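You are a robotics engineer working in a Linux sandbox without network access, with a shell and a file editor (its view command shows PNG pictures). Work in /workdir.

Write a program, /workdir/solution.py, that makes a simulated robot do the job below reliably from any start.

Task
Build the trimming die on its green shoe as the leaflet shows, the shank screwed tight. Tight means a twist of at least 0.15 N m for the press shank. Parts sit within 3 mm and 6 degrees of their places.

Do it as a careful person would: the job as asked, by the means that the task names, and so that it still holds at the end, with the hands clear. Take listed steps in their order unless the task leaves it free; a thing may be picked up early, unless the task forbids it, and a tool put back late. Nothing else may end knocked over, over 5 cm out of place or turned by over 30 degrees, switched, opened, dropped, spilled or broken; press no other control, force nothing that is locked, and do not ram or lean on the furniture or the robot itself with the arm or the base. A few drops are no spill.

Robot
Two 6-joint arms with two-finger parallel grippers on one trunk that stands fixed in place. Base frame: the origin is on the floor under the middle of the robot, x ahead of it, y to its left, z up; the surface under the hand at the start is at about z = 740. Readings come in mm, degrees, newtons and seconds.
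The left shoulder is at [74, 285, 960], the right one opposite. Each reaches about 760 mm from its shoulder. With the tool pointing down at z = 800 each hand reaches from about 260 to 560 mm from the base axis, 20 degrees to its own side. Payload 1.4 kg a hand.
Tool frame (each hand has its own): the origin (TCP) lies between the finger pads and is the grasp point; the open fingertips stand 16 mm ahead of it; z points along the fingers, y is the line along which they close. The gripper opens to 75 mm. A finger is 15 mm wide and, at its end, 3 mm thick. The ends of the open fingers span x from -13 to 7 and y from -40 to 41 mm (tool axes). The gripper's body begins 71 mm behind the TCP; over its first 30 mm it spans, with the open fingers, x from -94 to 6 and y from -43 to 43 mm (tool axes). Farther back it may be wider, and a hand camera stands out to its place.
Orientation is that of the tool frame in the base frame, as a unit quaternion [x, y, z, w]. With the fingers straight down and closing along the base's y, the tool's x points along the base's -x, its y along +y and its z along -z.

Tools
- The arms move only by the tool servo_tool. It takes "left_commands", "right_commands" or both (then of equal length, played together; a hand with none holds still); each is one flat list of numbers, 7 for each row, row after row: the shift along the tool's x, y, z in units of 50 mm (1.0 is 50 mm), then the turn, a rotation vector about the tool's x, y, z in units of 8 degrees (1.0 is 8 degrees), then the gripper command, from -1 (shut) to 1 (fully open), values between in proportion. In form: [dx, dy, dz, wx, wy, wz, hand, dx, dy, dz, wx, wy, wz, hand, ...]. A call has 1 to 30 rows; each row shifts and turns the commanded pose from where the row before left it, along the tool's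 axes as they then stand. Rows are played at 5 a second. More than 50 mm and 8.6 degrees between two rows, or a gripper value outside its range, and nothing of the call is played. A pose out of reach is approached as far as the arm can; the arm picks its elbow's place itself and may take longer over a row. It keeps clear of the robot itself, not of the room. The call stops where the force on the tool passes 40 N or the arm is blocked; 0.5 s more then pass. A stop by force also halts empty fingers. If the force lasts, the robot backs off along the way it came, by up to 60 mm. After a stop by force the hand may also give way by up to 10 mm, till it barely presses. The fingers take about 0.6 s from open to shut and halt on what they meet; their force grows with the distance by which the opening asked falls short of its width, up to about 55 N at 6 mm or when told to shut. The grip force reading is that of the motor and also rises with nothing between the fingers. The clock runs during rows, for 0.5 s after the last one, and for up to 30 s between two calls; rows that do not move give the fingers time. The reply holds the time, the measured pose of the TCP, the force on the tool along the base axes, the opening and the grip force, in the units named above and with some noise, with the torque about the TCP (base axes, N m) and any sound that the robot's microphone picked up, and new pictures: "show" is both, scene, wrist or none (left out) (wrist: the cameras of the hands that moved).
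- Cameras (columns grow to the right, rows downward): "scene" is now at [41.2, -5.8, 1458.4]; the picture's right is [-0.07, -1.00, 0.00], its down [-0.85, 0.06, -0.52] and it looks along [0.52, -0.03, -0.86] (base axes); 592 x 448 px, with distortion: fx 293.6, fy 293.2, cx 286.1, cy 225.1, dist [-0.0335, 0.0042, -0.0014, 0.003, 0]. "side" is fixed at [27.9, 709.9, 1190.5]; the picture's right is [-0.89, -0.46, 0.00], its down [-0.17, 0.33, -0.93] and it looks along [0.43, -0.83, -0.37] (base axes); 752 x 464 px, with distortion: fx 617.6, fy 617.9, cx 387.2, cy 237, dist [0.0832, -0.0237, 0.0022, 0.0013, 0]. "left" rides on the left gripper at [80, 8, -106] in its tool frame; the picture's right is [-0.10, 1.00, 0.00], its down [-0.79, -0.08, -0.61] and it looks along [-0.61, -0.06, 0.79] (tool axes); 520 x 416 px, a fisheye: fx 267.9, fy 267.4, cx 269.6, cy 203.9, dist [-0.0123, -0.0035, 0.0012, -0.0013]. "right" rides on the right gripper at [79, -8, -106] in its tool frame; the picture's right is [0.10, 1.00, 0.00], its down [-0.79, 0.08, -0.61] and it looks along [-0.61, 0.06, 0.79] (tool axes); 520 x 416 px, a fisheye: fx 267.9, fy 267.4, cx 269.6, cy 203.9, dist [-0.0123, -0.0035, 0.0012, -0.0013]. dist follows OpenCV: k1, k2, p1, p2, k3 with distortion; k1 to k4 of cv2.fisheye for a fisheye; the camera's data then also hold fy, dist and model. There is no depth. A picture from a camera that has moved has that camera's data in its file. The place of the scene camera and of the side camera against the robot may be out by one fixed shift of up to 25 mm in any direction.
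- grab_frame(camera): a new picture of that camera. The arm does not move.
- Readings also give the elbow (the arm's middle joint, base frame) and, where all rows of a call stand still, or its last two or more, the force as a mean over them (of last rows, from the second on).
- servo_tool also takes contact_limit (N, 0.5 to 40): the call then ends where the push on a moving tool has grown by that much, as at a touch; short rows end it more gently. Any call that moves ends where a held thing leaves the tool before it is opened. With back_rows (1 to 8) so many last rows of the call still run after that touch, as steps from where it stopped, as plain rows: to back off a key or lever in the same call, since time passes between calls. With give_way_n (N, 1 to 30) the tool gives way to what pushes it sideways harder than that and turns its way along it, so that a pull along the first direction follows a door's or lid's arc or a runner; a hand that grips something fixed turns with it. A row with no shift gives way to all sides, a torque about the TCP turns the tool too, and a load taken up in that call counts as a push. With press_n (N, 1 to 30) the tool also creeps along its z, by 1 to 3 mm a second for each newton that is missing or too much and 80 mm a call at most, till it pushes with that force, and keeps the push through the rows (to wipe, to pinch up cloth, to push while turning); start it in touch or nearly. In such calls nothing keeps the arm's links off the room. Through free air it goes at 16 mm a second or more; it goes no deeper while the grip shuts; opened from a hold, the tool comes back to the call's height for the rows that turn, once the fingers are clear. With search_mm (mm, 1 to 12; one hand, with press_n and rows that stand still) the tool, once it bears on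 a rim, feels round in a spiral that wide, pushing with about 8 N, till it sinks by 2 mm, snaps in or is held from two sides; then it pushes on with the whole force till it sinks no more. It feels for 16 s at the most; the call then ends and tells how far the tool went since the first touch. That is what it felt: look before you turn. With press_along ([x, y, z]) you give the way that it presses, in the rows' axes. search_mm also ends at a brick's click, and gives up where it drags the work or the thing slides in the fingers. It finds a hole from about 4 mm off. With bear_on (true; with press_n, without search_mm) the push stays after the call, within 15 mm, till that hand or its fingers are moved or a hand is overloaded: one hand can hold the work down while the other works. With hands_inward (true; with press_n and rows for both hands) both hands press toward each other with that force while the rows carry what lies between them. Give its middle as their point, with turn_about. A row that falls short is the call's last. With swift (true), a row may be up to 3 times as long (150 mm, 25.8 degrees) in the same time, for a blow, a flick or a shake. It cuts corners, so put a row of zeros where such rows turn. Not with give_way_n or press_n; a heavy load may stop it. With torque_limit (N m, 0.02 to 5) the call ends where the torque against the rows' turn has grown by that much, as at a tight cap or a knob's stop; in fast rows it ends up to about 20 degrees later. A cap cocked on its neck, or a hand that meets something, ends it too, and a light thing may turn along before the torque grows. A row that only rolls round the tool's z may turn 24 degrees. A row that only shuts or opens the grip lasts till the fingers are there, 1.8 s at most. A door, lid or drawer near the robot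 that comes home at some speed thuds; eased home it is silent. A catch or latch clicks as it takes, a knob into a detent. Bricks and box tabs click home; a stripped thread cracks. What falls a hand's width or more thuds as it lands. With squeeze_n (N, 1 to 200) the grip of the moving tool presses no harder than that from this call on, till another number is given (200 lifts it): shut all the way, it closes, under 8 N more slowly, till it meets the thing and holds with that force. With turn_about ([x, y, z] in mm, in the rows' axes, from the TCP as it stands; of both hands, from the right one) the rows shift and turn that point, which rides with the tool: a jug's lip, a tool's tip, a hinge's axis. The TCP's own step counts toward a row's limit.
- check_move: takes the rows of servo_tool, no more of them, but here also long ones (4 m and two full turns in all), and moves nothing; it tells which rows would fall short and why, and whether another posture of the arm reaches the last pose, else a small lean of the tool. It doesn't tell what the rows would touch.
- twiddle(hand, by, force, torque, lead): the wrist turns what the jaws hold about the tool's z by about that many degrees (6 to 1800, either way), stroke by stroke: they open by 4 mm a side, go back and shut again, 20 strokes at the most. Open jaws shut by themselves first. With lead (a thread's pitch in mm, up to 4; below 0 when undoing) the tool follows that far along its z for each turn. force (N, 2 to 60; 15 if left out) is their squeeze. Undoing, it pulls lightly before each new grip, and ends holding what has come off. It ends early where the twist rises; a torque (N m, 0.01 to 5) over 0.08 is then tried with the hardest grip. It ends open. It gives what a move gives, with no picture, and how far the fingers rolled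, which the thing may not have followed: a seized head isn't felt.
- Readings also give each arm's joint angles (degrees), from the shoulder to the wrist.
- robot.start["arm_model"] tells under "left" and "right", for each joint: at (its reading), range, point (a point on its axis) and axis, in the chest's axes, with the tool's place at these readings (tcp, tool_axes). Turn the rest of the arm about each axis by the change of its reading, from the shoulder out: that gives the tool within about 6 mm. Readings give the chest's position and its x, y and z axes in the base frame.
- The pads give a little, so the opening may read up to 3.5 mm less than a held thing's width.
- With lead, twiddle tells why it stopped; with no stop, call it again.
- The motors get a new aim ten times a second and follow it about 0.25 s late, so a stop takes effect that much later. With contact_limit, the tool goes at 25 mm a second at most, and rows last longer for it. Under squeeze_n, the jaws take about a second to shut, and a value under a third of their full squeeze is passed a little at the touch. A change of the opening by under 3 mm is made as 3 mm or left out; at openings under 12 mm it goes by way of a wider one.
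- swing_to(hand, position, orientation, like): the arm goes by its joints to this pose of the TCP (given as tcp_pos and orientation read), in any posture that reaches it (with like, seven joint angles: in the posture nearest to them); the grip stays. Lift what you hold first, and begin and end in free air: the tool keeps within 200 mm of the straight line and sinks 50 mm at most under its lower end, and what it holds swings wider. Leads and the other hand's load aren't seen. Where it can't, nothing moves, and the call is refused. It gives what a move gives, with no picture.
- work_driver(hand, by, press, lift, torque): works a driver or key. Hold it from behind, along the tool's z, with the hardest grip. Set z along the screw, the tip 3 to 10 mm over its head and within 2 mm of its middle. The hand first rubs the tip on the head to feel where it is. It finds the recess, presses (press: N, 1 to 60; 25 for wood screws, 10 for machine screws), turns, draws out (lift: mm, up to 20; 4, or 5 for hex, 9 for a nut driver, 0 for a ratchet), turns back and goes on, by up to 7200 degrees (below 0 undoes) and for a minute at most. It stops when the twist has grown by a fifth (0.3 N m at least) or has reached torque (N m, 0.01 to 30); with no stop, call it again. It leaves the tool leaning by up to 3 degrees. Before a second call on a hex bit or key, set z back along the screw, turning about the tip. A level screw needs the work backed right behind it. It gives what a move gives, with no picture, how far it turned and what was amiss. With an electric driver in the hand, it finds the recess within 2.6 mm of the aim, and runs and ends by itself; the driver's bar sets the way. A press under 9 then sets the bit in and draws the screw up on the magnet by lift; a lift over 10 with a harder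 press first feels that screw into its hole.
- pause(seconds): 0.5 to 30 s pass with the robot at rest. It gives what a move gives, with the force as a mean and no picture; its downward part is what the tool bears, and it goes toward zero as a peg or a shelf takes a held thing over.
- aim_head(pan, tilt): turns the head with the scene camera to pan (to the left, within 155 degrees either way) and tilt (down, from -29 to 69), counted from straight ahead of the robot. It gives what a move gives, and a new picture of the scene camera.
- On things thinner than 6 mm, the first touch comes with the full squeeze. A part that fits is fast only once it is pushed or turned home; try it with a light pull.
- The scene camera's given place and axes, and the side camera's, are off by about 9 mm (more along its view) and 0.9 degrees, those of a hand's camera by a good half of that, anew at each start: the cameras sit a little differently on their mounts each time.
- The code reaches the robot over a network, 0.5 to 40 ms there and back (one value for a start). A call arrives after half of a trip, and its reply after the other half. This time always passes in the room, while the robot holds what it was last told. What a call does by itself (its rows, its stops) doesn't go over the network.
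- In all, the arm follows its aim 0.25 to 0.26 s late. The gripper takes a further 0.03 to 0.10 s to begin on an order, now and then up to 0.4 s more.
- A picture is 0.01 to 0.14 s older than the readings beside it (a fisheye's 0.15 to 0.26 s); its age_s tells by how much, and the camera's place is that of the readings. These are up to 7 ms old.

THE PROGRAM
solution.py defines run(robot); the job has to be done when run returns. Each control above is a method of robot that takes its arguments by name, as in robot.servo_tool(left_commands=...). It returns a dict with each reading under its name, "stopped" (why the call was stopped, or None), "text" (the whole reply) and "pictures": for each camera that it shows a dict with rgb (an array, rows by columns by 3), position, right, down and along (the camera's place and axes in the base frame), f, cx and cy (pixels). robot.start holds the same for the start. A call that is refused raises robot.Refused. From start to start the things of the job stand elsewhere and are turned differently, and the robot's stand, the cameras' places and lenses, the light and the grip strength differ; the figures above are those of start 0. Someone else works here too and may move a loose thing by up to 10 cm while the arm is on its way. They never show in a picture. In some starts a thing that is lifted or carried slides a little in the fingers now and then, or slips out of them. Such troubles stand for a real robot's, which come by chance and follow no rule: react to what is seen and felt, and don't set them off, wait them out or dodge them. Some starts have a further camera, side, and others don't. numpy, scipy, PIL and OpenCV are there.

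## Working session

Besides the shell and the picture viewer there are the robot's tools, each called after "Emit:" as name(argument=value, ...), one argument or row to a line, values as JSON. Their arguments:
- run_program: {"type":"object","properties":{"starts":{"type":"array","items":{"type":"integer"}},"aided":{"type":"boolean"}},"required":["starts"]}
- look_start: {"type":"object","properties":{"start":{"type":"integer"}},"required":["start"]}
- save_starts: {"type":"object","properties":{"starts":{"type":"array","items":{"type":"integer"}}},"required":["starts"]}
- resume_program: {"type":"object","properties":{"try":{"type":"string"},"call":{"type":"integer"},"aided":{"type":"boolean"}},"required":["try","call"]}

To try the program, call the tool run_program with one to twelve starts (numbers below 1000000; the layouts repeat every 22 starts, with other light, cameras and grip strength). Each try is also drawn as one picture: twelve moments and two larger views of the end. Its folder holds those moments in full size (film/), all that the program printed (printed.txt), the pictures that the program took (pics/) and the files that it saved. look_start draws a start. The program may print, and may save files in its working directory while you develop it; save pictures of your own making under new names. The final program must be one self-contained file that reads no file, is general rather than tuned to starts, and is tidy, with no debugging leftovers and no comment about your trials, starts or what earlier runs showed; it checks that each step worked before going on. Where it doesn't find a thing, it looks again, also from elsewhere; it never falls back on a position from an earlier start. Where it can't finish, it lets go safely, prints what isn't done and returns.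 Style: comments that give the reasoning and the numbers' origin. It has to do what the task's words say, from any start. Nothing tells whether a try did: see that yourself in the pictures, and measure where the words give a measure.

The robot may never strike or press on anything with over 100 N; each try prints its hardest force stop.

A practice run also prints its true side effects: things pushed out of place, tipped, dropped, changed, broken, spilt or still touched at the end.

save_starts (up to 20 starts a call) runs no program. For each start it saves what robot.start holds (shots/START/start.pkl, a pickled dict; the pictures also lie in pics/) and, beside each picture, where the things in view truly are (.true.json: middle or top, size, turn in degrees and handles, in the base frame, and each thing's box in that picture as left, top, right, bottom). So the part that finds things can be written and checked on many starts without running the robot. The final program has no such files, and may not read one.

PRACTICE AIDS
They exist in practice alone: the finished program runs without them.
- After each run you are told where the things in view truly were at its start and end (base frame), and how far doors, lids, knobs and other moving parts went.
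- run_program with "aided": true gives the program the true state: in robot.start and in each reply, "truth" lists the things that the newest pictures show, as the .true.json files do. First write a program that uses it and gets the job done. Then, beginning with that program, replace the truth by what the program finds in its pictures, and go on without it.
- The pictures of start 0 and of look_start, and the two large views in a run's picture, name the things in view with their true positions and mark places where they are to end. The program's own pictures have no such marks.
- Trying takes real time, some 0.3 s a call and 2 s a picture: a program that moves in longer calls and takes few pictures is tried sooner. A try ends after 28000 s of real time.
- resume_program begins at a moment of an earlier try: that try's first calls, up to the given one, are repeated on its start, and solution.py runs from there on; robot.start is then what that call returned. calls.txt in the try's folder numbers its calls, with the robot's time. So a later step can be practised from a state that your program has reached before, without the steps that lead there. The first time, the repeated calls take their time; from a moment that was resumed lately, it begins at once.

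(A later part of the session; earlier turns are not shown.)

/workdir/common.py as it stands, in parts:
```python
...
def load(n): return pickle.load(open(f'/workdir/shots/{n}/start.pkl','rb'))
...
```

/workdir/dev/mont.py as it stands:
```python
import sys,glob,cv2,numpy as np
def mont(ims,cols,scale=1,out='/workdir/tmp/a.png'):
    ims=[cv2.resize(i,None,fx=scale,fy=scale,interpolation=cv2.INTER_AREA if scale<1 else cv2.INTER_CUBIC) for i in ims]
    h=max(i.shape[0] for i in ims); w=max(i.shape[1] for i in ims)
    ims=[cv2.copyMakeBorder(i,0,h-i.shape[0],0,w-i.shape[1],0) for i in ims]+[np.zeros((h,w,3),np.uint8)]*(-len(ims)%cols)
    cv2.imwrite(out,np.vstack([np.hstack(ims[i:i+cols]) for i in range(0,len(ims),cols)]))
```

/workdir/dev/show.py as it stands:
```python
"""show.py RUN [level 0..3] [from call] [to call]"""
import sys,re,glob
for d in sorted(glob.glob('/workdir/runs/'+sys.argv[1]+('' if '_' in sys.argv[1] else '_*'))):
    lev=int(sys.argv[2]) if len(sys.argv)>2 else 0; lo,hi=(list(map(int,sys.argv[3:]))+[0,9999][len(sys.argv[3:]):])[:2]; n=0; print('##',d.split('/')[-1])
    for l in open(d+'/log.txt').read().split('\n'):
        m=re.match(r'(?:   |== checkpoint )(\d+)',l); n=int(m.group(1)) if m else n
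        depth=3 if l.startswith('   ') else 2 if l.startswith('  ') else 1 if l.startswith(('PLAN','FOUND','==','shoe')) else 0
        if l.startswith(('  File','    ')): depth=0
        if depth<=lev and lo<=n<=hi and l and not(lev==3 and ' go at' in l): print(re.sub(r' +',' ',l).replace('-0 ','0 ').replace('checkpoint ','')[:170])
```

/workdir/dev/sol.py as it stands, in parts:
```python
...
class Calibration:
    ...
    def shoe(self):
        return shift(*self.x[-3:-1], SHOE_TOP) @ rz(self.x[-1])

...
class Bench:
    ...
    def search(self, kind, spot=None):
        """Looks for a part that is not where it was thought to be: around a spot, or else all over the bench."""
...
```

```bash
cd /workdir && cat src/b_vision.py
```

```text
# ---------------------------------------------------------------------------
# Shapes and their edges in a picture
# ---------------------------------------------------------------------------

SHARP, SMOOTH, RIM = 0, 1, 2  # a corner between two faces, a line on a round wall, a hole's rim


def oval(a, b=None, x=0.0, y=0.0, start=0.0, end=360.0):
    t = np.radians(np.arange(start, end, math.copysign(10, end - start)))
    return np.c_[x + a * np.cos(t), y + (b or a) * np.sin(t)]


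def oblong(x, y):
    return np.array([(x[0], y[0]), (x[1], y[0]), (x[1], y[1]), (x[0], y[1])], float)


def edge_rows(points, along, one, other, kind):
    """Edge samples: point, direction, the normals of the two faces that meet there, kind."""
    columns = [np.broadcast_to(c, np.shape(points)) for c in (points, along, one, other)]
    return np.c_[(*columns, np.full(len(points), kind))]


def prism(outline, z, hole=False, step=4.0):
    """The edge samples of an anticlockwise outline that is extruded over z = (low, high)."""
    corners = np.c_[outline, np.zeros(len(outline))]
    sides = np.roll(corners, -1, 0) - corners
    ends = np.cumsum(norm(sides))
    along = unit(sides)
    out = np.cross(along, UP) * (-1 if hole else 1)
    count = max(14, round(ends[-1] / step))
    s = (np.arange(count) + 0.5) * ends[-1] / count
    k = np.searchsorted(ends, s)
    points = corners[k] + sides[k] + along[k] * (s - ends[k])[:, None]
    rows = [edge_rows(points + UP * level, along[k], UP * facing, out[k], RIM if hole else SHARP)
            for level, facing in zip(z, (-1, 1))]
    count = 0 if hole else round((z[1] - z[0]) / step)
    levels = z[0] + (np.arange(count) + 0.5) * (z[1] - z[0]) / max(count, 1)
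    for i, corner in enumerate(corners):
        kind = SMOOTH if angle(out[i - 1], out[i]) < 35 else SHARP
        rows.append(edge_rows(corner + UP * levels[:, None], UP, out[i - 1], out[i], kind))
    return np.vstack(rows)


def turned(profile, bores=(0, 0)):
    """A turned part from its outline of (radius, z), bottom to top, and the bores in its two ends."""
    profile = np.array(profile, float)
    faces = np.vstack([(0, -1), unit(np.diff(profile, axis=0))[:, ::-1] * (1, -1), (0, 1)])
    around = lambda r, z, degrees: carry(rz(degrees), (r, 0, z))
    rows, solids = [], []
    for (r, z), one, other in zip(profile, faces, faces[1:]):
        t = np.linspace(0, 360, 2 * round(r), endpoint=False)
        rows.append(edge_rows(around(r, z, t), around(1, 0, t + 90), around(*one, t), around(*other, t), SHARP))
    for a, b, face in zip(profile, profile[1:], faces[1:]):
        if b[1] > a[1]:
            t, count = np.arange(0, 360, 10.0), math.ceil((b[1] - a[1]) / 3.5)
            solids.append(drum(min(a[0], b[0]), (a[1], b[1])))
            rows += [edge_rows(around(*(a + (b - a) * (k + 0.5) / count), t), around(*unit(b - a), t),
                               around(*face, t - 5), around(*face, t + 5), SMOOTH) for k in range(count)]
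    for r, z, facing in zip(bores, profile[[0, -1], 1], (-1, 1)):
        if r:
            t = np.arange(0, 360, 20.0)
            rows.append(edge_rows(around(r, z, t), around(1, 0, t + 90), UP * facing, around(-1, 0, t), RIM))
    return Shape(rows, solids)


class Shape:
    def __init__(self, edges, solids):
        self.edges, self.solids = np.vstack(edges), np.reshape(solids, (-1, FACES, 4))

    def seen_from(self, eye):
        """The samples that face an eye (in the shape's frame), and which of them are outline."""
        e = self.edges
        sight = unit(eye - e[:, :3])
        one, other = (sight * e[:, 6:9]).sum(1) > 0, (sight * e[:, 9:12]).sum(1) > 0
        seen = np.choose(e[:, 12].astype(int), [one | other, one != other, one])
        seen[seen] = ~hidden(self.solids, eye, e[seen, :3])
        return e[seen], ((one != other) & (e[:, 12] != RIM))[seen]


class Shot:
    """A picture, its lens and its camera's pose T (x to the right, y down, z along the view)."""

    def __init__(self, picture, T=None):
        self.picture, self.rgb = picture, picture["rgb"]
        self.focus = np.array([picture["f"], picture.get("fy", picture["f"])])
        self.centre = np.array([picture["cx"], picture["cy"]])
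        self.dist = np.asarray(picture.get("dist", np.zeros(5)), float)
        self.fisheye = picture.get("model") == "fisheye"
        axes = np.c_[picture["right"], picture["down"], picture["along"]]
        self.T = pose(Rotation.from_matrix(axes).as_matrix(), picture["position"]) if T is None else T
        self.free = np.zeros(self.rgb.shape[:2], np.uint8)  # pixels that show the room
        self.free[3:-3, 3:-3] = 1
        self.fields = {}

    def lens(self, P):
        k = self.dist
        if self.fisheye:
            r = np.hypot(P[..., 0], P[..., 1]) + 1e-9
            t = np.arctan2(r, P[..., 2])
            s = np.minimum(t * t, 2.0)
            m = P[..., :2] * (t * (1 + s * (k[0] + s * (k[1] + s * (k[2] + s * k[3])))) / r)[..., None]
        else:
            m = P[..., :2] / np.maximum(P[..., 2:], 1e-3)
            s = np.minimum((m * m).sum(-1, keepdims=True), 3.0)
            m = m * (1 + s * (k[0] + s * (k[1] + s * k[4])) + 2 * m @ k[3:1:-1, None]) + s * k[3:1:-1]
        return m * self.focus + self.centre

    def pixel(self, points):
        return self.lens(carry(inv(self.T), points))

    def shows(self, points):
        u, v = np.clip(np.round(self.pixel(points)), 0, np.array(self.free.shape[::-1]) - 1).astype(int).T
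        return self.free[v, u] > 0

    def ray(self, uv):
        """Directions in the room for pixels, by iterating the lens."""
        m = (np.asarray(uv, float) - self.centre) / self.focus
        guess = m.copy()
        for _ in range(6):
            t = norm(guess)[..., None] + 1e-9
            v = np.concatenate([guess * np.sin(t) / t, np.cos(t)] if self.fisheye else [guess, t / t], -1)
            guess += m - (self.lens(v) - self.centre) / self.focus
        return unit(v) @ self.T[:3, :3].T

    def on_level(self, uv, z):
        v = self.ray(uv)
        return self.T[:3, 3] + v * ((z - self.T[2, 3]) / v[..., 2])[..., None]

    def ignore(self, solids):
        """Takes what shows some solids, or anything in front of them, out of the shot."""
        rows, columns = self.free.shape
        uv = np.stack(np.meshgrid(np.arange(1.5, columns, 4), np.arange(1.5, rows, 4)), -1)
        eye = self.T[:3, 3]
        covered = hidden(solids, eye, eye + 1500 * self.ray(uv.reshape(-1, 2)), grow=4).reshape(uv.shape[:2])
        self.free[cv2.resize(covered.astype(np.float32), (columns, rows)) > 0.2] = 0
        self.fields.clear()

    def field(self, blur):
        """Edge direction as (cos 2a, sin 2a), times a strength that saturates at 3 % a pixel."""
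        if blur not in self.fields:
            if blur:
                self.fields[blur] = cv2.GaussianBlur(self.field(0), (0, 0), blur)
            else:
                light = np.log(cv2.GaussianBlur(self.rgb.astype(np.float32), (0, 0), 0.8) + 25)
                gx, gy = cv2.Sobel(light, -1, 1, 0) / 8, cv2.Sobel(light, -1, 0, 1) / 8
                xx, yy, xy = (np.einsum("ijk,ijk->ij", a, b) for a, b in ((gx, gx), (gy, gy), (gx, gy)))
                self.fields[0] = np.dstack([xx - yy, 2 * xy]) * (self.free / (xx + yy + 0.03 ** 2))[..., None]
        return self.fields[blur]

    def agreement(self, uv, normals, blur):
        """1 where the picture has an edge with that normal, -1 where it has one across it."""
        f, x, y = sample(self.field(blur), uv), normals[..., 0], normals[..., 1]
        return f[..., 0] * (x * x - y * y) + f[..., 1] * 2 * x * y

    def nearest_edges(self, uv, normals, reach):
        """Along each normal: the offset of the best edge within reach (pixels), and its contrast."""
        offsets = np.arange(-reach - 1, reach + 1.01, 0.5)
        line = uv[:, None] + normals[:, None] * offsets[:, None]
        along = (normals[:, ::-1] * (-1, 1))[:, None]
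        profile = np.mean([sample(self.rgb, line + k * along) for k in (-1, 0, 1)], 0, np.float32)
        profile /= profile.mean(1, keepdims=True) + 25
        slope, offsets = norm(profile[:, 2:] - profile[:, :-2]), offsets[1:-1]
        before, here, after = slope[:, :-2], slope[:, 1:-1], slope[:, 2:]
        peaks = np.where((here >= before) & (here > after), here, 0)
        k = (np.sqrt(peaks) * np.exp(-0.8 * (offsets[1:-1] / reach) ** 2)).argmax(1)
        a, b, c, peak = (v[np.arange(len(uv)), k] for v in (before, here, after, peaks))
        return offsets[k + 1] + np.clip((a - c) / (4 * (a - 2 * b + c) - 1e-9), -0.5, 0.5), peak


def sample(image, uv):
    uv = np.asarray(uv, np.float32)
    if not uv.size:
        return np.zeros(uv.shape[:-1] + image.shape[2:], image.dtype)
    grid = uv.reshape(-1, uv.shape[-2], 2)
    return cv2.remap(image, grid, None, cv2.INTER_LINEAR).reshape(uv.shape[:-1] + image.shape[2:])


class Sight:
    """The edges of a shape at pose T as a shot would show them, less what is covered."""

    def __init__(self, shot, shape, T, blockers=()):
        self.shot, eye = shot, shot.T[:3, 3]
        edges, outline = shape.seen_from(carry(inv(T), eye))
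        points = carry(T, edges[:, :3])
        seen = shot.shows(points)
        seen[seen] = ~hidden(in_the_way(blockers, eye, points), eye, points[seen], grow=1.0)
        self.edges, self.outline = edges[seen], outline[seen]
        self.place(T)

    def project(self, T, every=1):
        """Pixels and outward normals of the samples, for a pose or a stack of poses."""
        e, to_camera = self.edges[::every], inv(self.shot.T) @ T
        uv = self.shot.lens(carry(to_camera, e[:, :3]))
        along = unit(self.shot.lens(carry(to_camera, e[:, :3] + e[:, 3:6])) - uv)
        return uv, along[..., ::-1] * (1, -1)

    def place(self, T):
        """Also works out how far each sample moves along its normal for a step of the shape."""
        self.T, points = T, self.edges[:, :3]
        self.uv, normals = self.project(T)
        nudged = self.shot.pixel(carry(T, points + 0.1 * np.eye(3)[:, None]))
        gradient = ((nudged - self.uv) * normals).sum(-1).T / 0.1
        outward = self.edges[:, 9:12] + self.edges[:, 6:9] * (self.edges[:, 12:13] != RIM)
        sign = np.where((gradient * outward).sum(1, keepdims=True) < 0, -1, 1)
        self.normals, self.slopes = normals * sign, np.c_[gradient, np.cross(points, gradient)] * sign


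def in_the_way(solids, eye, points):
    """Those solids that come near the lines from the eye to a bunch of points."""
    if not len(solids) or not len(points):
        return ()
    middle = points.mean(0)
    line = np.linspace(middle, eye, 24)
    apart = (solids[..., :3] @ line.T + solids[..., 3:]).max(1).min(1)
    return solids[apart < norm(points - middle).max() + norm(eye - middle) / 46 + 2]


def spread(*sigmas):
    """The covariance of a step, from three sigmas in mm and three in degrees."""
    return np.diag((np.array(sigmas) * np.repeat([1, np.pi / 180], 3)) ** 2 + 1e-12)


def steps_poses(d):
    T = shift(*d[:, :3].T)
    T[:, :3, :3] = Rotation.from_rotvec(d[:, 3:]).as_matrix()
    return T


class Fit:
    """A shape fitted to the edges in some shots, beginning with a pose T that is as uncertain as cov.

    What the pictures tell is also kept as rows @ step = values with unit noise, where step leads
    from T to the true pose; a Kalman filter takes it in that form.
    """

    def __init__(self, shots, shape, T, cov, blockers=()):
        self.T, self.score, self.count = T, 0.0, 0
        self.rows, self.values = np.zeros((0, 6)), np.zeros(0)
        seen = lambda T: [s for s in (Sight(shot, shape, T, blockers) for shot in shots) if len(s.edges) >= 10]
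        sights = seen(T)
        for step in self.first_guesses(sights, cov) if sights else ():
            self.refine(seen(T @ step_pose(step)), T, cov, step)

    @staticmethod
    def first_guesses(sights, cov):
        """Tries poses about 2 pixels apart, out to 2.5 sigma, on the blurred edge fields."""
        root, slopes = np.linalg.cholesky(cov + 1e-12 * np.eye(6)), np.vstack([s.slopes for s in sights])
        _, pixels, ways = np.linalg.svd(slopes @ root / math.sqrt(len(slopes)), full_matrices=False)
        if pixels[0] < 0.8:
            return [np.zeros(6)]
        count = int(np.clip(np.prod(np.maximum(2.5 * pixels, 1)), 40, 6000))
        tries = np.random.default_rng(0).uniform(-2.5, 2.5, (count, 6)) * (pixels > 0.4)
        tries[0] = 0
        steps = tries @ ways @ root.T
        poses, blur = sights[0].T @ steps_poses(steps), 1.5 if count < 6000 else 2.5
        every = max(1, len(slopes) // (50 + 20 * len(sights)))
        scores = np.hstack([s.shot.agreement(*s.project(poses, every), blur) for s in sights]).mean(1)
        scores -= 0.004 * (tries ** 2).sum(1)
        best = []
        for _ in range(2 + count // 2000):
            k = scores.argmax()
            best.append(steps[k])
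            scores[norm((tries - tries[k]) * pixels) < 2] = -9
        return best

    def refine(self, sights, T, cov, step):
        if not sights:
            return
        # Neighbouring samples share their errors: count no more than 60 a shot, at 0.35 pixels.
        trust = np.concatenate([np.full(len(s.edges), min(1.0, 60 / len(s.edges))) for s in sights]) / 0.35 ** 2
        prior = np.linalg.inv(cov + 1e-12 * np.eye(6))
        for reach in (4, 3, 2, 2):
            offsets, contrast = np.hstack([s.shot.nearest_edges(s.uv, s.normals, reach) for s in sights])
            J = np.vstack([s.slopes for s in sights])
            wanted = offsets + J @ step
            for tolerance in (0.6 * reach, 0.4 * reach, 0.3 * reach):
                weights = trust * np.clip(contrast / 0.06, 0, 1) ** 2 / (1 + ((wanted - J @ step) / tolerance) ** 2) ** 2
                step = np.linalg.solve((J.T * weights) @ J + prior, (J.T * weights) @ wanted)
            for sight in sights:
                sight.place(T @ step_pose(step))
        near = np.exp(-(wanted - J @ step) ** 2) * (contrast > 0)
        score = np.mean(near * np.maximum(np.hstack([s.shot.agreement(s.uv, s.normals, 0) for s in sights]), 0))
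        score -= 0.002 * step @ prior @ step
        if score > self.score:
            factor = np.linalg.qr(np.c_[J, wanted] * np.sqrt(weights)[:, None], mode="r")[:6]
            self.rows, self.values = factor[:, :6], factor[:, 6]
            self.T, self.score, self.count, self.sights = sights[0].T, score, len(J), sights


def kalman(P, H, values, noise):
    """The correction of a state with covariance P, its new covariance, and the surprise (chi squared)."""
    S = H @ P @ H.T + noise
    gain = np.linalg.solve(S, H @ P).T
    P = P - gain @ H @ P
    return gain @ values, (P + P.T) / 2, values @ np.linalg.solve(S, values)


def in_frame(T, cov):
    """A covariance that is given along the room's axes, restated along those of pose T."""
    turn = step_in(inv(moved_to(T, 0)))
    return turn @ cov @ turn.T
```

```bash
cd /workdir && python3 dev/show.py 032_start13 3 190 262 | cut -c1-150 | awk 'NR<26 || NR%3==0'; python3 dev/show.py 032_start13 3 335 365 | cut -c1-150
```

```text
## 032_start13
 191 l pick at [364.7 163.4 23.1] miss [1.4 0.0 -0.4 0.1 0.3 0.1] load 4 F [0 -1 -5] gap 27.6 
 fit lifted block pic 22 shoe 0.00/0x score 0.57/82 moved [-0.1 -0.2 0.4 0.2 0.1 0.2] TRUE[-0.4 -0.4 -2.5] tilt 0/0
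 held lifted block TRUE[-0.2 -0.5 -2.1] tilt 0/1
 fit check_hold block pic 23 shoe 0.70/61 score 0.64/85 moved [-0.9 0.4 -0.3 -0.3 0.3 0.8] TRUE[0.7 1.0 0.5] tilt 1/0
 held check_hold block TRUE[0.3 0.1 0.2] tilt 1/0
 fit check_hold block pic 24 shoe 0.70/61 score 0.65/85 moved [-1.0 0.4 -0.4 -0.2 0.3 0.8] TRUE[0.8 1.0 0.6] tilt 1/0
 held check_hold block TRUE[0.3 0.1 0.2] tilt 1/0
 hold step [0.0 0.0 0.0 0.0 0.0 0.0]
 196 l seek at [1.1 -17.7 30.0] miss [1.1 1.8 -3.0 0.3 -0.5 -0.2] load 4 F [2 -1 -4] gap 27.6 
 197 l seek at [0.8 -18.8 23.0] miss [0.8 0.7 -1.0 0.2 -0.2 -0.2] load 4 F [-4 2 -4] gap 27.6 
 198 l seek at [0.6 -19.7 22.7] miss [0.6 -0.2 -0.3 0.1 -0.1 -0.2] load 1 F [3 -3 -4] gap 27.6 
 199 l seek at [-1.1 -21.3 35.2] miss [0.4 -0.9 2.2 -0.2 0.2 -0.2] load 4 F [-1 0 -6] gap 27.6 
 200 l seek at [-1.3 -18.6 23.8] miss [0.2 1.8 -0.2 0.2 0 -0.1] load 4 F [-4 3 -3] gap 27.6 
 201 l seek at [0.1 -20.1 20.1] miss [1.6 0.4 -2.9 0.3 -0.6 -0.1] load 1 F [0 0 -3] gap 27.6 
 202 l lower at [0.2 -19.7 9.9] miss [0.5 -0.3 1.9 0.2 -0.1 -0.3] load 3 F [5 -4 -3] gap 27.6 
 203 l lower at [0.0 -19.6 10.1] miss [0.6 -0.4 2.1 -0.5 0.1 -0.3] load 3 F [5 -4 -2] gap 27.6 
 204 l lower at [-0.4 -19.7 9.2] miss [0.3 -0.5 1.2 -0.4 -0.2 -0.3] load 0 F [-2 3 -0] gap 27.6 
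 205 l lower at [0.2 -19.6 9.2] miss [0.5 -0.1 0 -0.1 -0.2 -0.3] load 3 F [-5 2 -4] gap 27.6 
 206 l let_go at [2.2 -25.2 24.0] miss [0.3 -0.2 0.1 0.1 0.1 0.1] load 0 F [-4 1 0] gap 39.7 
 207 l let_go at [15.3 -27.2 69.1] miss [-0.4 -2.0 2.1 -0.4 0.2 0.2] load 0 F [1 -1 -1] gap 39.7 
 guide pic 25 score 0.61 proud 0.8
 left 0.8 TRUE[0.5 0 -0.8] tilt 0/0
== 208 block t=386
PLAN block l cost 11 at [306 232 762] tilt 0 grip [-2 -6 14] pitch 12/12 seat
 211 l reach at [198.5 178.7 13.8] miss [0.6 1.1 -0.8 0.1 -0.3 0] load 0 F [-1 0 1] gap 39.7 
 214 l pick at [199.3 171.6 22.7] miss [0.1 1.6 -1.4 0.3 0.2 0.0] load 4 F [0 -1 -6] gap 27.9 
 fit check_hold block pic 28 shoe 0.59/55 score 0.56/89 moved [-0.2 0 -0.3 0.2 -0.1 -0.9] TRUE[-0.5 0.3 -0.9] tilt 1/0
 held check_hold block TRUE[-0.4 0.0 -1.2] tilt 1/0
 219 l seek at [1.4 19.5 27.6] miss [1.4 0.0 3.6 0.0 -0.3 0.4] load 4 F [2 0 -1] gap 27.9 
 222 l seek at [-1.9 19.9 26.3] miss [-0.1 0.5 2.3 -0.1 0.0 -0.2] load 4 F [1 0 -2] gap 27.6 
 225 l seek at [-0.2 18.5 25.9] miss [0.1 0.8 1.9 0.2 0 -0.2] load 4 F [1 1 -2] gap 27.6 
 228 l seek at [0.4 21.0 26.4] miss [-0.5 0.1 2.4 0.1 0.1 0.4] load 4 F [0 2 -1] gap 27.6 
 231 l seek at [2.4 17.7 26.7] miss [-0.3 -1.0 2.7 -0.3 0.2 -0.1] load 4 F [0 0 -2] gap 27.6 
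 234 l seek at [1.4 21.8 27.0] miss [-1.4 -0.2 3.0 -0.3 0.0 -0.2] load 4 F [3 -2 -0] gap 27.6 
 237 l seek at [-1.5 17.9 26.6] miss [-0.5 0.6 2.6 -0.1 -0.1 -0.1] load 4 F [-1 0 -2] gap 27.6 
 240 l seek at [-1.4 21.9 26.7] miss [-0.1 -0.4 2.7 0.0 -0.1 0.2] load 4 F [1 0 -1] gap 27.6 
 243 l seek at [3.9 21.4 26.2] miss [0.1 1.3 2.2 0.2 0.0 0.1] load 4 F [-1 0 -3] gap 27.6 
 246 l seek at [0.3 14.0 27.7] miss [0.2 -0.8 3.7 -0.1 -0.3 0] load 4 F [0 -1 1] gap 27.6 
 249 l seek at [-4.0 20.3 27.4] miss [0.1 1.6 3.4 0.3 -0.3 0.4] load 4 F [0 0 -1] gap 27.6 
 252 l seek at [3.6 17.9 26.7] miss [-0.2 0.3 2.7 0.1 0 -0.2] load 4 F [1 -1 -2] gap 27.6 
 255 l seek at [-2.6 16.3 28.6] miss [0.3 0.3 4.6 0.1 -0.1 -0.1] load 4 F [-1 1 -2] gap 27.6 
 258 l seek at [0.2 23.7 26.3] miss [0.9 0.1 2.3 0.1 -0.4 -0.2] load 4 F [-1 0 -2] gap 27.6 
 260 l put_aside at [0.7 23.8 38.4] miss [1.2 0.1 -1.6 0.2 0 0.1] load 4 F [1 0 -7] gap 27.6 
## 032_start13
 336 l reach at [329.4 131.6 11.1] miss [0.1 0.2 0.9 -0.2 0.2 0.2] load 0 F [0 -1 1] gap 40.0 
 337 l grasp at [330.1 130.9 -11.4] miss [0.9 -0.3 0.4 0 0.0 0] load 0 F [0 0 2] gap 40.0 
 shut gap 28.8 of 27.6 []
 339 l pick at [330.7 139.6 21.6] miss [-0.3 2.3 -1.6 0.4 -0.1 -0.3] load 4 F [0 1 -7] gap 28.8 
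 fit lifted block pic 41 shoe 0.00/0x score 0.58/87 moved [0.4 -0.5 0.4 0.5 0.1 -0.8] TRUE[1.3 -0.9 -2.0] tilt 1/1
 held lifted block TRUE[1.9 -0.5 -1.6] tilt 1/0
 fit check_hold block pic 42 shoe 0.55/64 score 0.64/87 moved [-0.7 0.4 0.7 0.2 -1.0 -0.7] TRUE[0.3 0.1 -0.9] tilt 1/1
 held check_hold block TRUE[-0.1 -0.6 -0.1] tilt 1/0
 fit check_hold block pic 43 shoe 0.55/64 score 0.64/87 moved [-0.7 0.4 0.8 0 -1.0 -0.7] TRUE[0.3 0.1 -0.9] tilt 1/1
 held check_hold block TRUE[-0.1 -0.6 -0.1] tilt 1/0
 hold step [0.0 0.0 0.0 0.0 0.0 0.0]
 344 l seek at [0.9 19.7 32.1] miss [0.9 0.2 -0.9 -0.1 -0.6 0] load 4 F [0 0 -2] gap 28.8 
 345 l seek at [1.1 20.8 25.5] miss [1.1 1.3 1.5 0.3 -0.4 0.1] load 4 F [2 -3 -4] gap 28.8 
 346 l seek at [0.5 19.8 13.1] miss [0.5 0.3 -9.9 0.5 -0.1 0.3] load 1 F [2 -1 -3] gap 28.8 
 347 l lower at [0.5 19.1 9.9] miss [0.1 -0.8 1.9 -0.3 -0.3 0.2] load 3 F [5 -4 -3] gap 28.8 
 348 l lower at [0.7 19.2 9.7] miss [0.3 -1.1 1.7 -0.4 -0.2 0.1] load 3 F [4 -5 -3] gap 28.8 
 349 l lower at [0.1 19.0 9.0] miss [-0.1 -1.7 1.0 -0.4 0.0 0.1] load 0 F [2 -2 5] gap 28.8 
 350 l lower at [0.9 19.7 9.6] miss [0.5 -0.2 0.6 -0.2 -0.2 0.1] load 3 F [-5 4 -5] gap 28.8 
 351 l let_go at [-0.1 24.2 20.5] miss [-0.3 -1.0 0.7 -0.1 0.0 0.0] load 0 F [-3 2 0] gap 39.7 
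 352 l let_go at [-0.1 23.4 68.7] miss [0.0 -1.1 3.2 -0.4 0.3 0.1] load 0 F [-1 1 -2] gap 39.7 
 guide pic 44 score 0.63 proud 0.5
 left 0.5 TRUE[-0.5 0.0 -0.5] tilt 0/0
== 353 pillar t=612
PLAN pillar r cost 10 at [545 -282 818] tilt 0 grip [-2 0 48] pitch 30/30 seat
 fit pick pillar pic 45 shoe 0.77/70 score 0.65/76 moved [-1.7 2.9 0.3 -0.1 -0.1 -0.8] TRUE[1.3 0.4 0.6] tilt 0/0
 357 r reach at [-318.0 -50.1 100.6] miss [-0.3 1.4 -1.2 0.8 -0.1 0] load 0 F [-4 0 -1] gap 27.6 
 358 r grasp at [-316.8 -63.5 84.8] miss [-1.0 -1.2 1.9 -0.2 0.1 -0.1] load 0 F [-4 -1 0] gap 27.6 
 shut gap 15.2 of 16.0 []
 360 r pick at [-316.7 -65.0 79.7] miss [0.0 -0.4 0.3 -0.1 0 -0.2] load 2 F [0 0 -3] gap 15.2 
 fit lifted pillar pic 46 shoe 0.83/47x score 0.69/67 moved [0.4 -0.5 2.3 -2.6 -1.2 -0.1] TRUE[1.2 0.3 -2.0] tilt 0/3
 held lifted pillar TRUE[1.7 0.7 0.3] tilt 0/0
 fit check_hold pillar pic 47 shoe 0.68/140 score 0.54/69 moved [1.2 -0.8 -0.5 -2.3 -3.2 -0.1] TRUE[0.2 0.6 1.3] tilt 0/4
 held check_hold pillar TRUE[1.0 1.9 0.7] tilt 0/0
 fit check_hold pillar pic 48 shoe 0.68/140 score 0.63/66 moved [-0.5 0.7 5.1 -1.2 -2.0 0] TRUE[1.7 2.4 -4.4] tilt 0/2
 held check_hold pillar TRUE[1.0 1.9 0.7] tilt 0/0
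 hold step [0.0 0.0 0.0 0.0 0.0 0.0]
 364 r seek at [-75.0 -1.1 70.5] miss [1.0 -1.1 1.5 -0.2 -0.3 0.1] load 2 F [0 0 0] gap 15.2 
 365 r seek at [-77.0 -1.2 60.2] miss [-1.0 -1.2 0.2 -0.1 0.2 -0.2] load 2 F [2 1 0] gap 15.2 
```

```bash
cd /workdir && cat > dev/pecks.py <<'E'
import sys,re,glob,collections
S=collections.defaultdict(list)
for a in sys.argv[1:]:
  for d in sorted(glob.glob('/workdir/runs/'+a+'*')):
    kind=None;n=0;last=0
    for l in list(open(d+'/log.txt'))+['PLAN x']:
        if l.startswith('PLAN'):
            if n: S[kind].append(n)
            kind=l.split()[1];n=0;last=0
        m=re.match(r'\s+\d+ \w seek .* load (\S+)',l)
        if m:
            z=float(re.search(r'at \[\S+ \S+ (\S+)\]',l)[1]); w=float(m[1])
            if n==0: full=w; n=1
            elif w>last: n+=1
            last=w
for k,v in S.items(): print(k,v)
E
python3 dev/pecks.py 032; python3 dev/show.py 032_start12 3 535 588 | cut -c1-150 | awk 'NR<12 || NR%3==0'
```

```text
pin [1, 1, 3, 1, 2, 1, 1, 1, 4, 1, 1, 1, 1, 3, 1, 3, 1, 2, 1, 2, 2, 2, 1, 5, 1]
block [1, 1, 1, 4, 2, 14, 14, 1, 1, 14, 14, 10, 1, 2, 6, 1]
pillar [2, 1, 1, 1, 1, 1, 1, 1, 1, 1, 1, 1]
collar [1, 1, 1, 1, 1, 1, 1, 1, 1, 1, 1, 1]
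stripper [2, 1, 1, 1, 1, 1]
spring [1, 1, 1, 1, 1, 1, 1, 1, 1, 1, 1, 1]
plate [1, 1, 1, 1, 1, 1]
bush [1, 1, 1, 1, 1, 1, 1, 1, 1, 1]
punch [1, 2, 1, 1, 1, 5]
shank [2, 14, 1, 1, 1, 3]
## 032_start12
 535 r seek at [1.0 1.0 117.2] miss [1.9 -0.2 7.2 -1.2 0.1 0.0] load -2 F [0 4 5] gap 24.1 
 536 r seek at [3.0 2.2 110.9] miss [4.0 0.9 0.9 -0.2 -0.1 0.3] load -9 F [0 2 11] gap 24.1 
 537 r seek at [3.6 2.2 110.8] miss [4.5 0.9 0.8 -0.1 -0.3 0.4] load -15 F [-2 1 13] gap 24.1 
 538 r seek at [0.4 2.3 112.5] miss [2.2 1.1 -7.5 0.3 -0.1 0.3] load 1 F [4 8 -4] gap 24.1 
 539 r seek at [0.8 2.4 111.2] miss [2.6 1.2 0.2 0.0 -0.1 0.3] load 1 F [-3 -3 1] gap 24.1 
 540 r seek at [1.4 2.4 111.4] miss [3.1 1.3 1.4 0.1 0.0 0.2] load -2 F [-2 -1 4] gap 24.1 
 541 r seek at [2.1 2.1 111.2] miss [3.9 1.0 1.2 0.2 -0.3 0.3] load -9 F [-1 3 8] gap 24.1 
 542 r seek at [0.7 1.8 112.2] miss [3.5 2.1 -7.8 0.1 -0.1 0.3] load 1 F [2 6 -2] gap 23.8 
 543 r seek at [0.5 1.9 111.5] miss [3.3 2.2 0.5 0.3 -0.1 0.4] load 1 F [-2 -3 -3] gap 23.8 
 544 r seek at [0.7 2.0 111.5] miss [3.6 2.2 1.5 0.2 -0.1 0.6] load -2 F [-2 -1 1] gap 23.8 
 545 r seek at [2.1 2.0 111.2] miss [5.0 2.3 1.2 0.2 -0.3 0.5] load -9 F [-2 4 11] gap 23.8 
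 548 r seek at [0.6 0.9 111.4] miss [4.3 2.8 1.4 0.3 -0.1 0.7] load -2 F [-2 1 1] gap 23.8 
 551 r seek at [0.6 0.5 112.2] miss [5.7 3.2 1.2 0.4 0.1 0.7] load 1 F [2 5 -1] gap 24.1 
 554 r seek at [-0.1 0.3 112.1] miss [6.3 3.6 -7.9 0.8 0.2 0.8] load 1 F [0 3 -3] gap 23.8 
 557 r seek at [1.5 0.3 110.9] miss [7.9 3.6 0.9 0.3 -0.5 0.8] load -9 F [-4 -3 7] gap 23.8 
 560 r seek at [-0.2 -0.2 111.7] miss [7.6 3.4 0.7 0.3 -0.2 1.0] load 1 F [-1 5 -2] gap 24.1 
 563 r seek at [-0.6 -0.4 112.5] miss [8.3 3.4 -7.5 0.2 0.0 0.9] load 1 F [0 4 -3] gap 23.8 
 566 r seek at [1.0 -0.1 111.1] miss [9.9 3.7 1.1 0.2 -0.6 1.0] load -9 F [-2 1 10] gap 24.1 
 569 r seek at [-0.8 -0.5 111.7] miss [9.5 3.6 1.7 0.0 -1.3 1.0] load -2 F [-1 3 1] gap 23.8 
 572 r seek at [-2.2 -0.6 113.0] miss [9.5 3.0 2.0 -0.5 -1.3 0.9] load 1 F [-1 3 -2] gap 24.1 
 575 r seek at [-2.6 -0.5 113.1] miss [9.6 1.1 -6.9 -0.2 -1.4 1.0] load 1 F [2 6 -3] gap 23.8 
 578 r seek at [-1.1 0.5 111.1] miss [11.0 2.1 1.1 0.2 -1.6 1.2] load -9 F [0 1 8] gap 24.1 
 581 r seek at [-2.3 0.4 111.9] miss [9.6 -0.1 1.9 -0.2 -2.3 0.7] load -2 F [0 2 2] gap 23.8 
 584 r seek at [-2.3 -1.4 112.0] miss [7.5 3.1 1.0 0.4 -0.9 0.9] load 1 F [0 7 -1] gap 23.8 
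! TROUBLE 586 the press shank did not go in
```

```bash
cd /workdir && python3 dev/show.py 032_start9 3 522 540 | cut -c1-150; grep -n "53[35]" runs/032_start9/calls.txt | cut -c1-200 | head -3; cat dev/notes.py | head -20; python3 dev/show.py 032_start7 2 | grep -A9 "PLAN collar" | head -24 | cut -c1-150; python3 dev/show.py 032_start12 2 500 540 | cut -c1-150;  cat dev/ov.py
```

```text
## 032_start9
 522 l seek at [0.5 -0.3 106.0] miss [0.5 -0.3 -1.0 0.1 0 0.1] load 5 F [0 -1 -5] gap 45.6 
 523 l seek at [0.0 -1.1 101.0] miss [0.0 -1.1 3.0 -0.3 0.1 0.1] load 5 F [6 -4 -4] gap 45.6 
 524 l seek at [3.8 3.4 83.9] miss [3.8 3.4 -13.1 0.9 -1.8 0.6] load 2 F [-1 0 -4] gap 45.6 
 525 l lower at [0 -1.0 71.8] miss [-1.0 -1.6 7.8 -0.1 0.6 0.2] load 4 F [0 0 -1] gap 45.6 
 526 l lower at [-0.2 -1.1 71.8] miss [-1.7 -2.5 7.8 -0.1 0.6 0.2] load 4 F [2 -1 1] gap 45.6 
 527 l lower at [0.2 0.0 72.2] miss [-1.9 -2.2 3.4 -0.4 0.7 0.3] load 1 F [5 -3 -1] gap 45.6 
 528 l lower at [0.4 0.9 72.4] miss [-2.0 -1.6 3.2 -0.5 0.5 -0.1] load -1 F [0 0 0] gap 45.6 
 529 l lower at [0.6 1.1 72.6] miss [-0.3 0.6 0.2 -0.2 0.3 -0.3] load 4 F [-6 3 -4] gap 45.6 
! TROUBLE 529 the punch plate is stuck above its seat
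 530 l put_aside at [-0.4 0.2 113.0] miss [-1.0 -1.0 -1.0 -0.5 0 0.0] load 5 F [0 -1 -6] gap 45.6 
 531 l put_aside at [-0.9 0.2 120.9] miss [-1.5 -1.0 6.9 -0.7 0.3 -0.3] load 5 F [3 -2 -6] gap 45.6 
! stop in go 534 out of reach
! TROUBLE 534 the arm did not get there: out of reach
 536 l put_aside at [135.6 163.9 16.8] miss [3.8 4.7 -5.8 0.8 -1.1 -0.2] load 5 F [-1 0 -6] gap 45.6 STOP out of reach
! stop in put_aside 536 out of reach
! TROUBLE 536 the arm did not get there: out of reach
 538 l put_aside at [136.5 164.8 23.5] miss [0.9 0.9 1.7 -0.6 0.1 -0.3] load 5 F [4 -3 -6] gap 45.6 STOP out of reach
! stop in put_aside 538 out of reach
! TROUBLE 538 the arm did not get there: out of reach
 540 l put_aside at [138.4 166.7 32.4] miss [1.9 1.9 3.9 -0.6 -0.2 -0.5] load 5 F [3 -3 -6] gap 45.6 STOP out of reach
! stop in put_aside 540 out of reach
! TROUBLE 540 the arm did not get there: out of reach
307:307 533.3 s servo_tool
533:533 914.9 s servo_tool
535:535 917.1 s servo_tool
"""notes.py RUN: unusual lines in the replies"""
import sys; sys.path.insert(0,'/workdir/dev')
import pickle,glob,re
for d in sorted(glob.glob('/workdir/runs/'+sys.argv[1]+'*')):
    f=open(d+'/log.pkl','rb'); n=-1; out=[]
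    while True:
        try: name,k,r=pickle.load(f)
        except Exception: break
        n+=1
        if n==0: continue
        for l in r.get('text','').split('\n'):
            if l and not l.startswith(('clock','left_','right_','chest','head','truth','{','[',' ','picture')) and 'joints allow' not in l and name!='grab_frame' and name!='aim_head': out.append('%d %s'%(n,l[:int(sys.argv[2]) if len(sys.argv)>2 else 70]))
    if out: print(d.split('/')[-1],' | '.join(out[:12]))
PLAN collar r cost 10 at [311 -227 765] tilt 1 grip [2 0 7] pitch 36/36 seat
 fit pick collar pic 45 shoe 0.92/30x score 0.79/66 moved [0.1 -0.3 0.5 0.3 0.4 0.5] TRUE[0.6 0.3 -1.7] tilt 0/1
 shut gap 24.6 of 26.0 []
 fit lifted collar pic 46 shoe 0.90/22x score 0.61/29 moved [0.0 0.1 0.8 0 -0.1 0] TRUE[-0.2 -0.4 -2.2] tilt 2/1
 held lifted collar TRUE[-0.3 -0.4 -1.4] tilt 2/2
 fit check_hold collar pic 47 shoe 0.50/83 score 0.70/29 moved [0.2 -0.1 -1.2 0.1 0 0] TRUE[-0.2 -0.2 -0.2] tilt 1/1
 held check_hold collar TRUE[-0.2 0.0 -1.5] tilt 1/0
 fit check_hold collar pic 48 shoe 0.50/83 score 0.71/29 moved [0.7 0.0 -1.8 0.7 -2.5 0] TRUE[-0.1 -0.7 0.4] tilt 1/2
 held check_hold collar TRUE[-0.2 0.0 -1.5] tilt 1/0
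 hold step [0.0 0.0 0.0 0.0 0.0 0.0]
--
PLAN collar r cost 12 at [481 -311 765] tilt 0 grip [-3 0 11] pitch 48/48 seat
 fit pick collar pic 54 shoe 0.74/111 score 0.68/70 moved [-0.7 -0.3 0.9 -0.6 -0.4 -0.1] TRUE[-0.1 0.9 -1.8] tilt 0/1
 shut gap 24.6 of 26.0 []
 fit lifted collar pic 55 shoe 0.65/113 score 0.82/49 moved [-0.8 1.1 0.5 2.2 1.3 0.0] TRUE[1.1 2.0 -2.0] tilt 0/2
 held lifted collar TRUE[0.1 1.3 -1.5] tilt 0/1
 fit check_hold collar pic 56 shoe 0.70/21x score 0.63/49 moved [0 0.3 0.1 -0.8 -1.7 0.0] TRUE[-0.1 0 -1.0] tilt 2/2
 held check_hold collar TRUE[-0.4 0 -0.9] tilt 2/0
 fit check_hold collar pic 57 shoe 0.70/21x score 0.64/49 moved [-1.2 0.8 0.4 -0.3 -0.8 0.0] TRUE[0.4 1.2 -1.3] tilt 2/1
 held check_hold collar TRUE[-0.4 0 -0.9] tilt 2/0
 hold step [0.0 0.0 0.0 0.0 0.0 0.0]
## 032_start12
 fit check_hold punch pic 83 shoe 0.79/12x score 0.49/76 moved [-3.3 -0.4 2.0 1.6 2.2 0.3]
 held check_hold punch 
 fit check_hold punch pic 84 shoe 0.79/12x score 0.49/77 moved [-3.4 -0.5 2.0 1.5 2.2 0.4]
 held check_hold punch 
 hold step [0.0 0.0 0.0 0.0 0.0 0.0]
 guide pic 85 score 0.58 proud 0.7
 left 0.7 
== 515 shank t=876
PLAN shank r cost 13 at [372 -296 767] tilt 91 grip [7 0 8] pitch 31/60 seat
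 fit pick shank pic 86 shoe 0.86/98 score 0.52/113 moved [0.2 3.4 1.6 2.0 0.1 1.2]
 shut gap 24.1 of 25.0 []
 fit lifted shank pic 87 shoe 0.85/109 score 0.59/63 moved [-0.2 -0.4 -0.5 0.0 0 0.3]
 held lifted shank 
 fit check_hold shank pic 88 shoe 0.45/22x score 0.48/66 moved [0.1 -0.3 0.3 -0.4 0.3 0.0]
 held check_hold shank 
 fit check_hold shank pic 89 shoe 0.45/22x score 0.51/63 moved [0.1 -0.3 0.2 -0.3 0.3 0.0]
 held check_hold shank 
 hold step [-0.1 -0.1 0.1 0.0 0.4 0.0]
"""ov.py RUN:pic,pic ... -> crops around the overlay"""
import sys,cv2,numpy as np,glob
from mont import mont
ims=[]; R=130
for a in sys.argv[1:]:
    if a.isdigit(): R=int(a); continue
    d,ps=a.split(':')
    for p in ps.split(','):
        im=cv2.imread('/workdir/runs/%s/ov/%03d.jpg'%(d,int(p))); m=(im[...,0]>170)&(im[...,2]>170)&(im[...,1]<110); ys,xs=np.nonzero(m)
        c=(int(np.median(xs)),int(np.median(ys))) if len(xs) else (520,480)
        t=cv2.resize(cv2.getRectSubPix(im,(2*R,2*R),c),(330,330),interpolation=cv2.INTER_AREA if R>165 else cv2.INTER_CUBIC); cv2.putText(t,d[4:]+':'+p,(3,14),0,.5,(0,0,255)); ims.append(t)
mont(ims,min(len(ims),4))
```

```bash
cd /workdir && python3 dev/show.py 032_start7 2 | grep -E "guide pic|^ left|PLAN" | sed -n '/collar/,/stripper/p' | cut -c1-100; python3 - <<'E'
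import pickle
f=open('/workdir/runs/032_start9/log.pkl','rb')
for n in range(536):
    name,k,r=pickle.load(f)
    if n in(533,535): print(n,[l for l in r['text'].split('\n') if 'reach' in l or 'angles' in l and 'left' in l])
E
python3 dev/ov.py 032_start7:49,50,51,52
```

```text
PLAN collar r cost 10 at [311 -227 765] tilt 1 grip [2 0 7] pitch 36/36 seat
 guide pic 49 score 0.82 proud 3.5
 left 3.5 TRUE[0.1 0 -3.5] tilt 0/0
 guide pic 50 score 0.85 proud 2.8
 left 2.8 TRUE[0.1 0 -2.8] tilt 0/0
 guide pic 51 score 0.77 proud 4.0
 left 4.0 TRUE[0.1 1.0 -4.0] tilt 0/0
 guide pic 52 score 0.84 proud 4.8
 left 4.8 TRUE[0.1 1.0 -4.8] tilt 0/0
 guide pic 53 score 0.85 proud 3.7
 left 3.7 TRUE[0.1 1.0 -3.7] tilt 0/0
PLAN collar r cost 12 at [481 -311 765] tilt 0 grip [-3 0 11] pitch 48/48 seat
 guide pic 58 score 0.65 proud 0.3
 left 0.3 TRUE[-0.1 0.0 -0.3] tilt 0/0
PLAN stripper l cost 12 at [437 340 764] tilt 0 grip [-2 0 11] pitch 12/12 seat
533 ['left_joint angles: [43.4, 53.9, 0.0, 69.0, 83.7, 115.0, 117.9]', 'left hand out of reach, approached as far as the arm can: row 13 (row 13: joint 4, 6 at its end (1 is at the shoulder); short by 6.0 mm and 6.0 degrees)']
535 ['left_joint angles: [43.6, 53.8, 0.0, 69.7, 84.3, 115.3, 118.0]', 'left hand out of reach, approached as far as the arm can: row 1 (row 1: joint 4, 6 at its end (1 is at the shoulder); short by 10.0 mm and 0.0 degrees)']
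```

View /workdir/tmp/a.png

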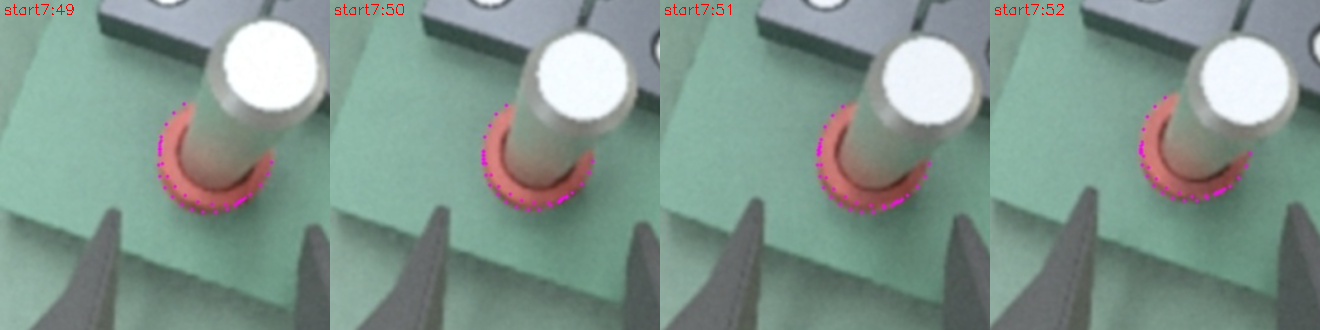

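```bash
cd /workdir && cat > dev/drift.py <<'E'
"""drift.py RUN: pillars and bushes in the shoe's frame over time"""
import pickle,glob,sys,numpy as np
for d in sorted(glob.glob('/workdir/runs/'+sys.argv[1]+'*')):
    f=open(d+'/log.pkl','rb'); n=-1; last={}; out=[]; shoe=None
    while True:
        try: name,k,r=pickle.load(f)
        except Exception: break
        n+=1; tr=r.get('truth') or []
        for t in tr:
            if t['name']=='die shoe': shoe=t
        if n==0 and len(sys.argv)>2: print(tr[0])
        if shoe is None: continue
        pins=[t for t in tr if t['name']=='dowel pin']
        a=np.radians(shoe.get('yaw',shoe.get('turn',0))); R=np.array([[np.cos(a),np.sin(a)],[-np.sin(a),np.cos(a)]])
        for t in tr:
            if t['name'] in('guide pillar','guide bush'):
                p=R@(np.array(t['centre'][:2])-shoe['centre'][:2]); z=t['centre'][2]
                if abs(abs(p[0])-76)<6 and abs(p[1])<6 and z<(820 if 'pillar' in t['name'] else 858):
                    key=t['name'][6]+'+-'[p[0]<0]; v='%.1f,%.1f t%s'%(p[0]-76*np.sign(p[0]),p[1],t['tilt'])
                    if last.get(key)!=v: last[key]=v; out.append('%d %s %s'%(n,key,v))
    print(d[-7:],' | '.join(out))
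E
python3 dev/drift.py 032_start7 1; python3 dev/drift.py 032_start13; grep "== " runs/032_start7/log.txt | tail -9 | tr '\n' ' '
```

```text
{'name': 'die shoe', 'centre': [480.0, 80.0, 768.0], 'size': [210.0, 110.0, 32.0], 'yaw': -90.0, 'tilt': 0, 'foot_top_z': [752.0, 784.0]}
== checkpoint 418 stripper t=727 == checkpoint 442 spring t=771 == checkpoint 463 spring t=804 == checkpoint 486 plate t=842 == checkpoint 508 bush t=882 == checkpoint 548 bush t=942 == checkpoint 575 punch t=987 == checkpoint 608 shank t=1040 == checkpoint 650 tighten t=1111 Traceback (most recent call last):
  File "/workdir/dev/drift.py", line 19, in <module>
    key=t['name'][6]+'+-'[p[0]<0]; v='%.1f,%.1f t%s'%(p[0]-76*np.sign(p[0]),p[1],t['tilt'])
                     ~~~~^^^^^^^^
TypeError: string indices must be integers, not 'numpy.bool'
Traceback (most recent call last):
  File "/workdir/dev/drift.py", line 19, in <module>
    key=t['name'][6]+'+-'[p[0]<0]; v='%.1f,%.1f t%s'%(p[0]-76*np.sign(p[0]),p[1],t['tilt'])
                     ~~~~^^^^^^^^
TypeError: string indices must be integers, not 'numpy.bool'
```

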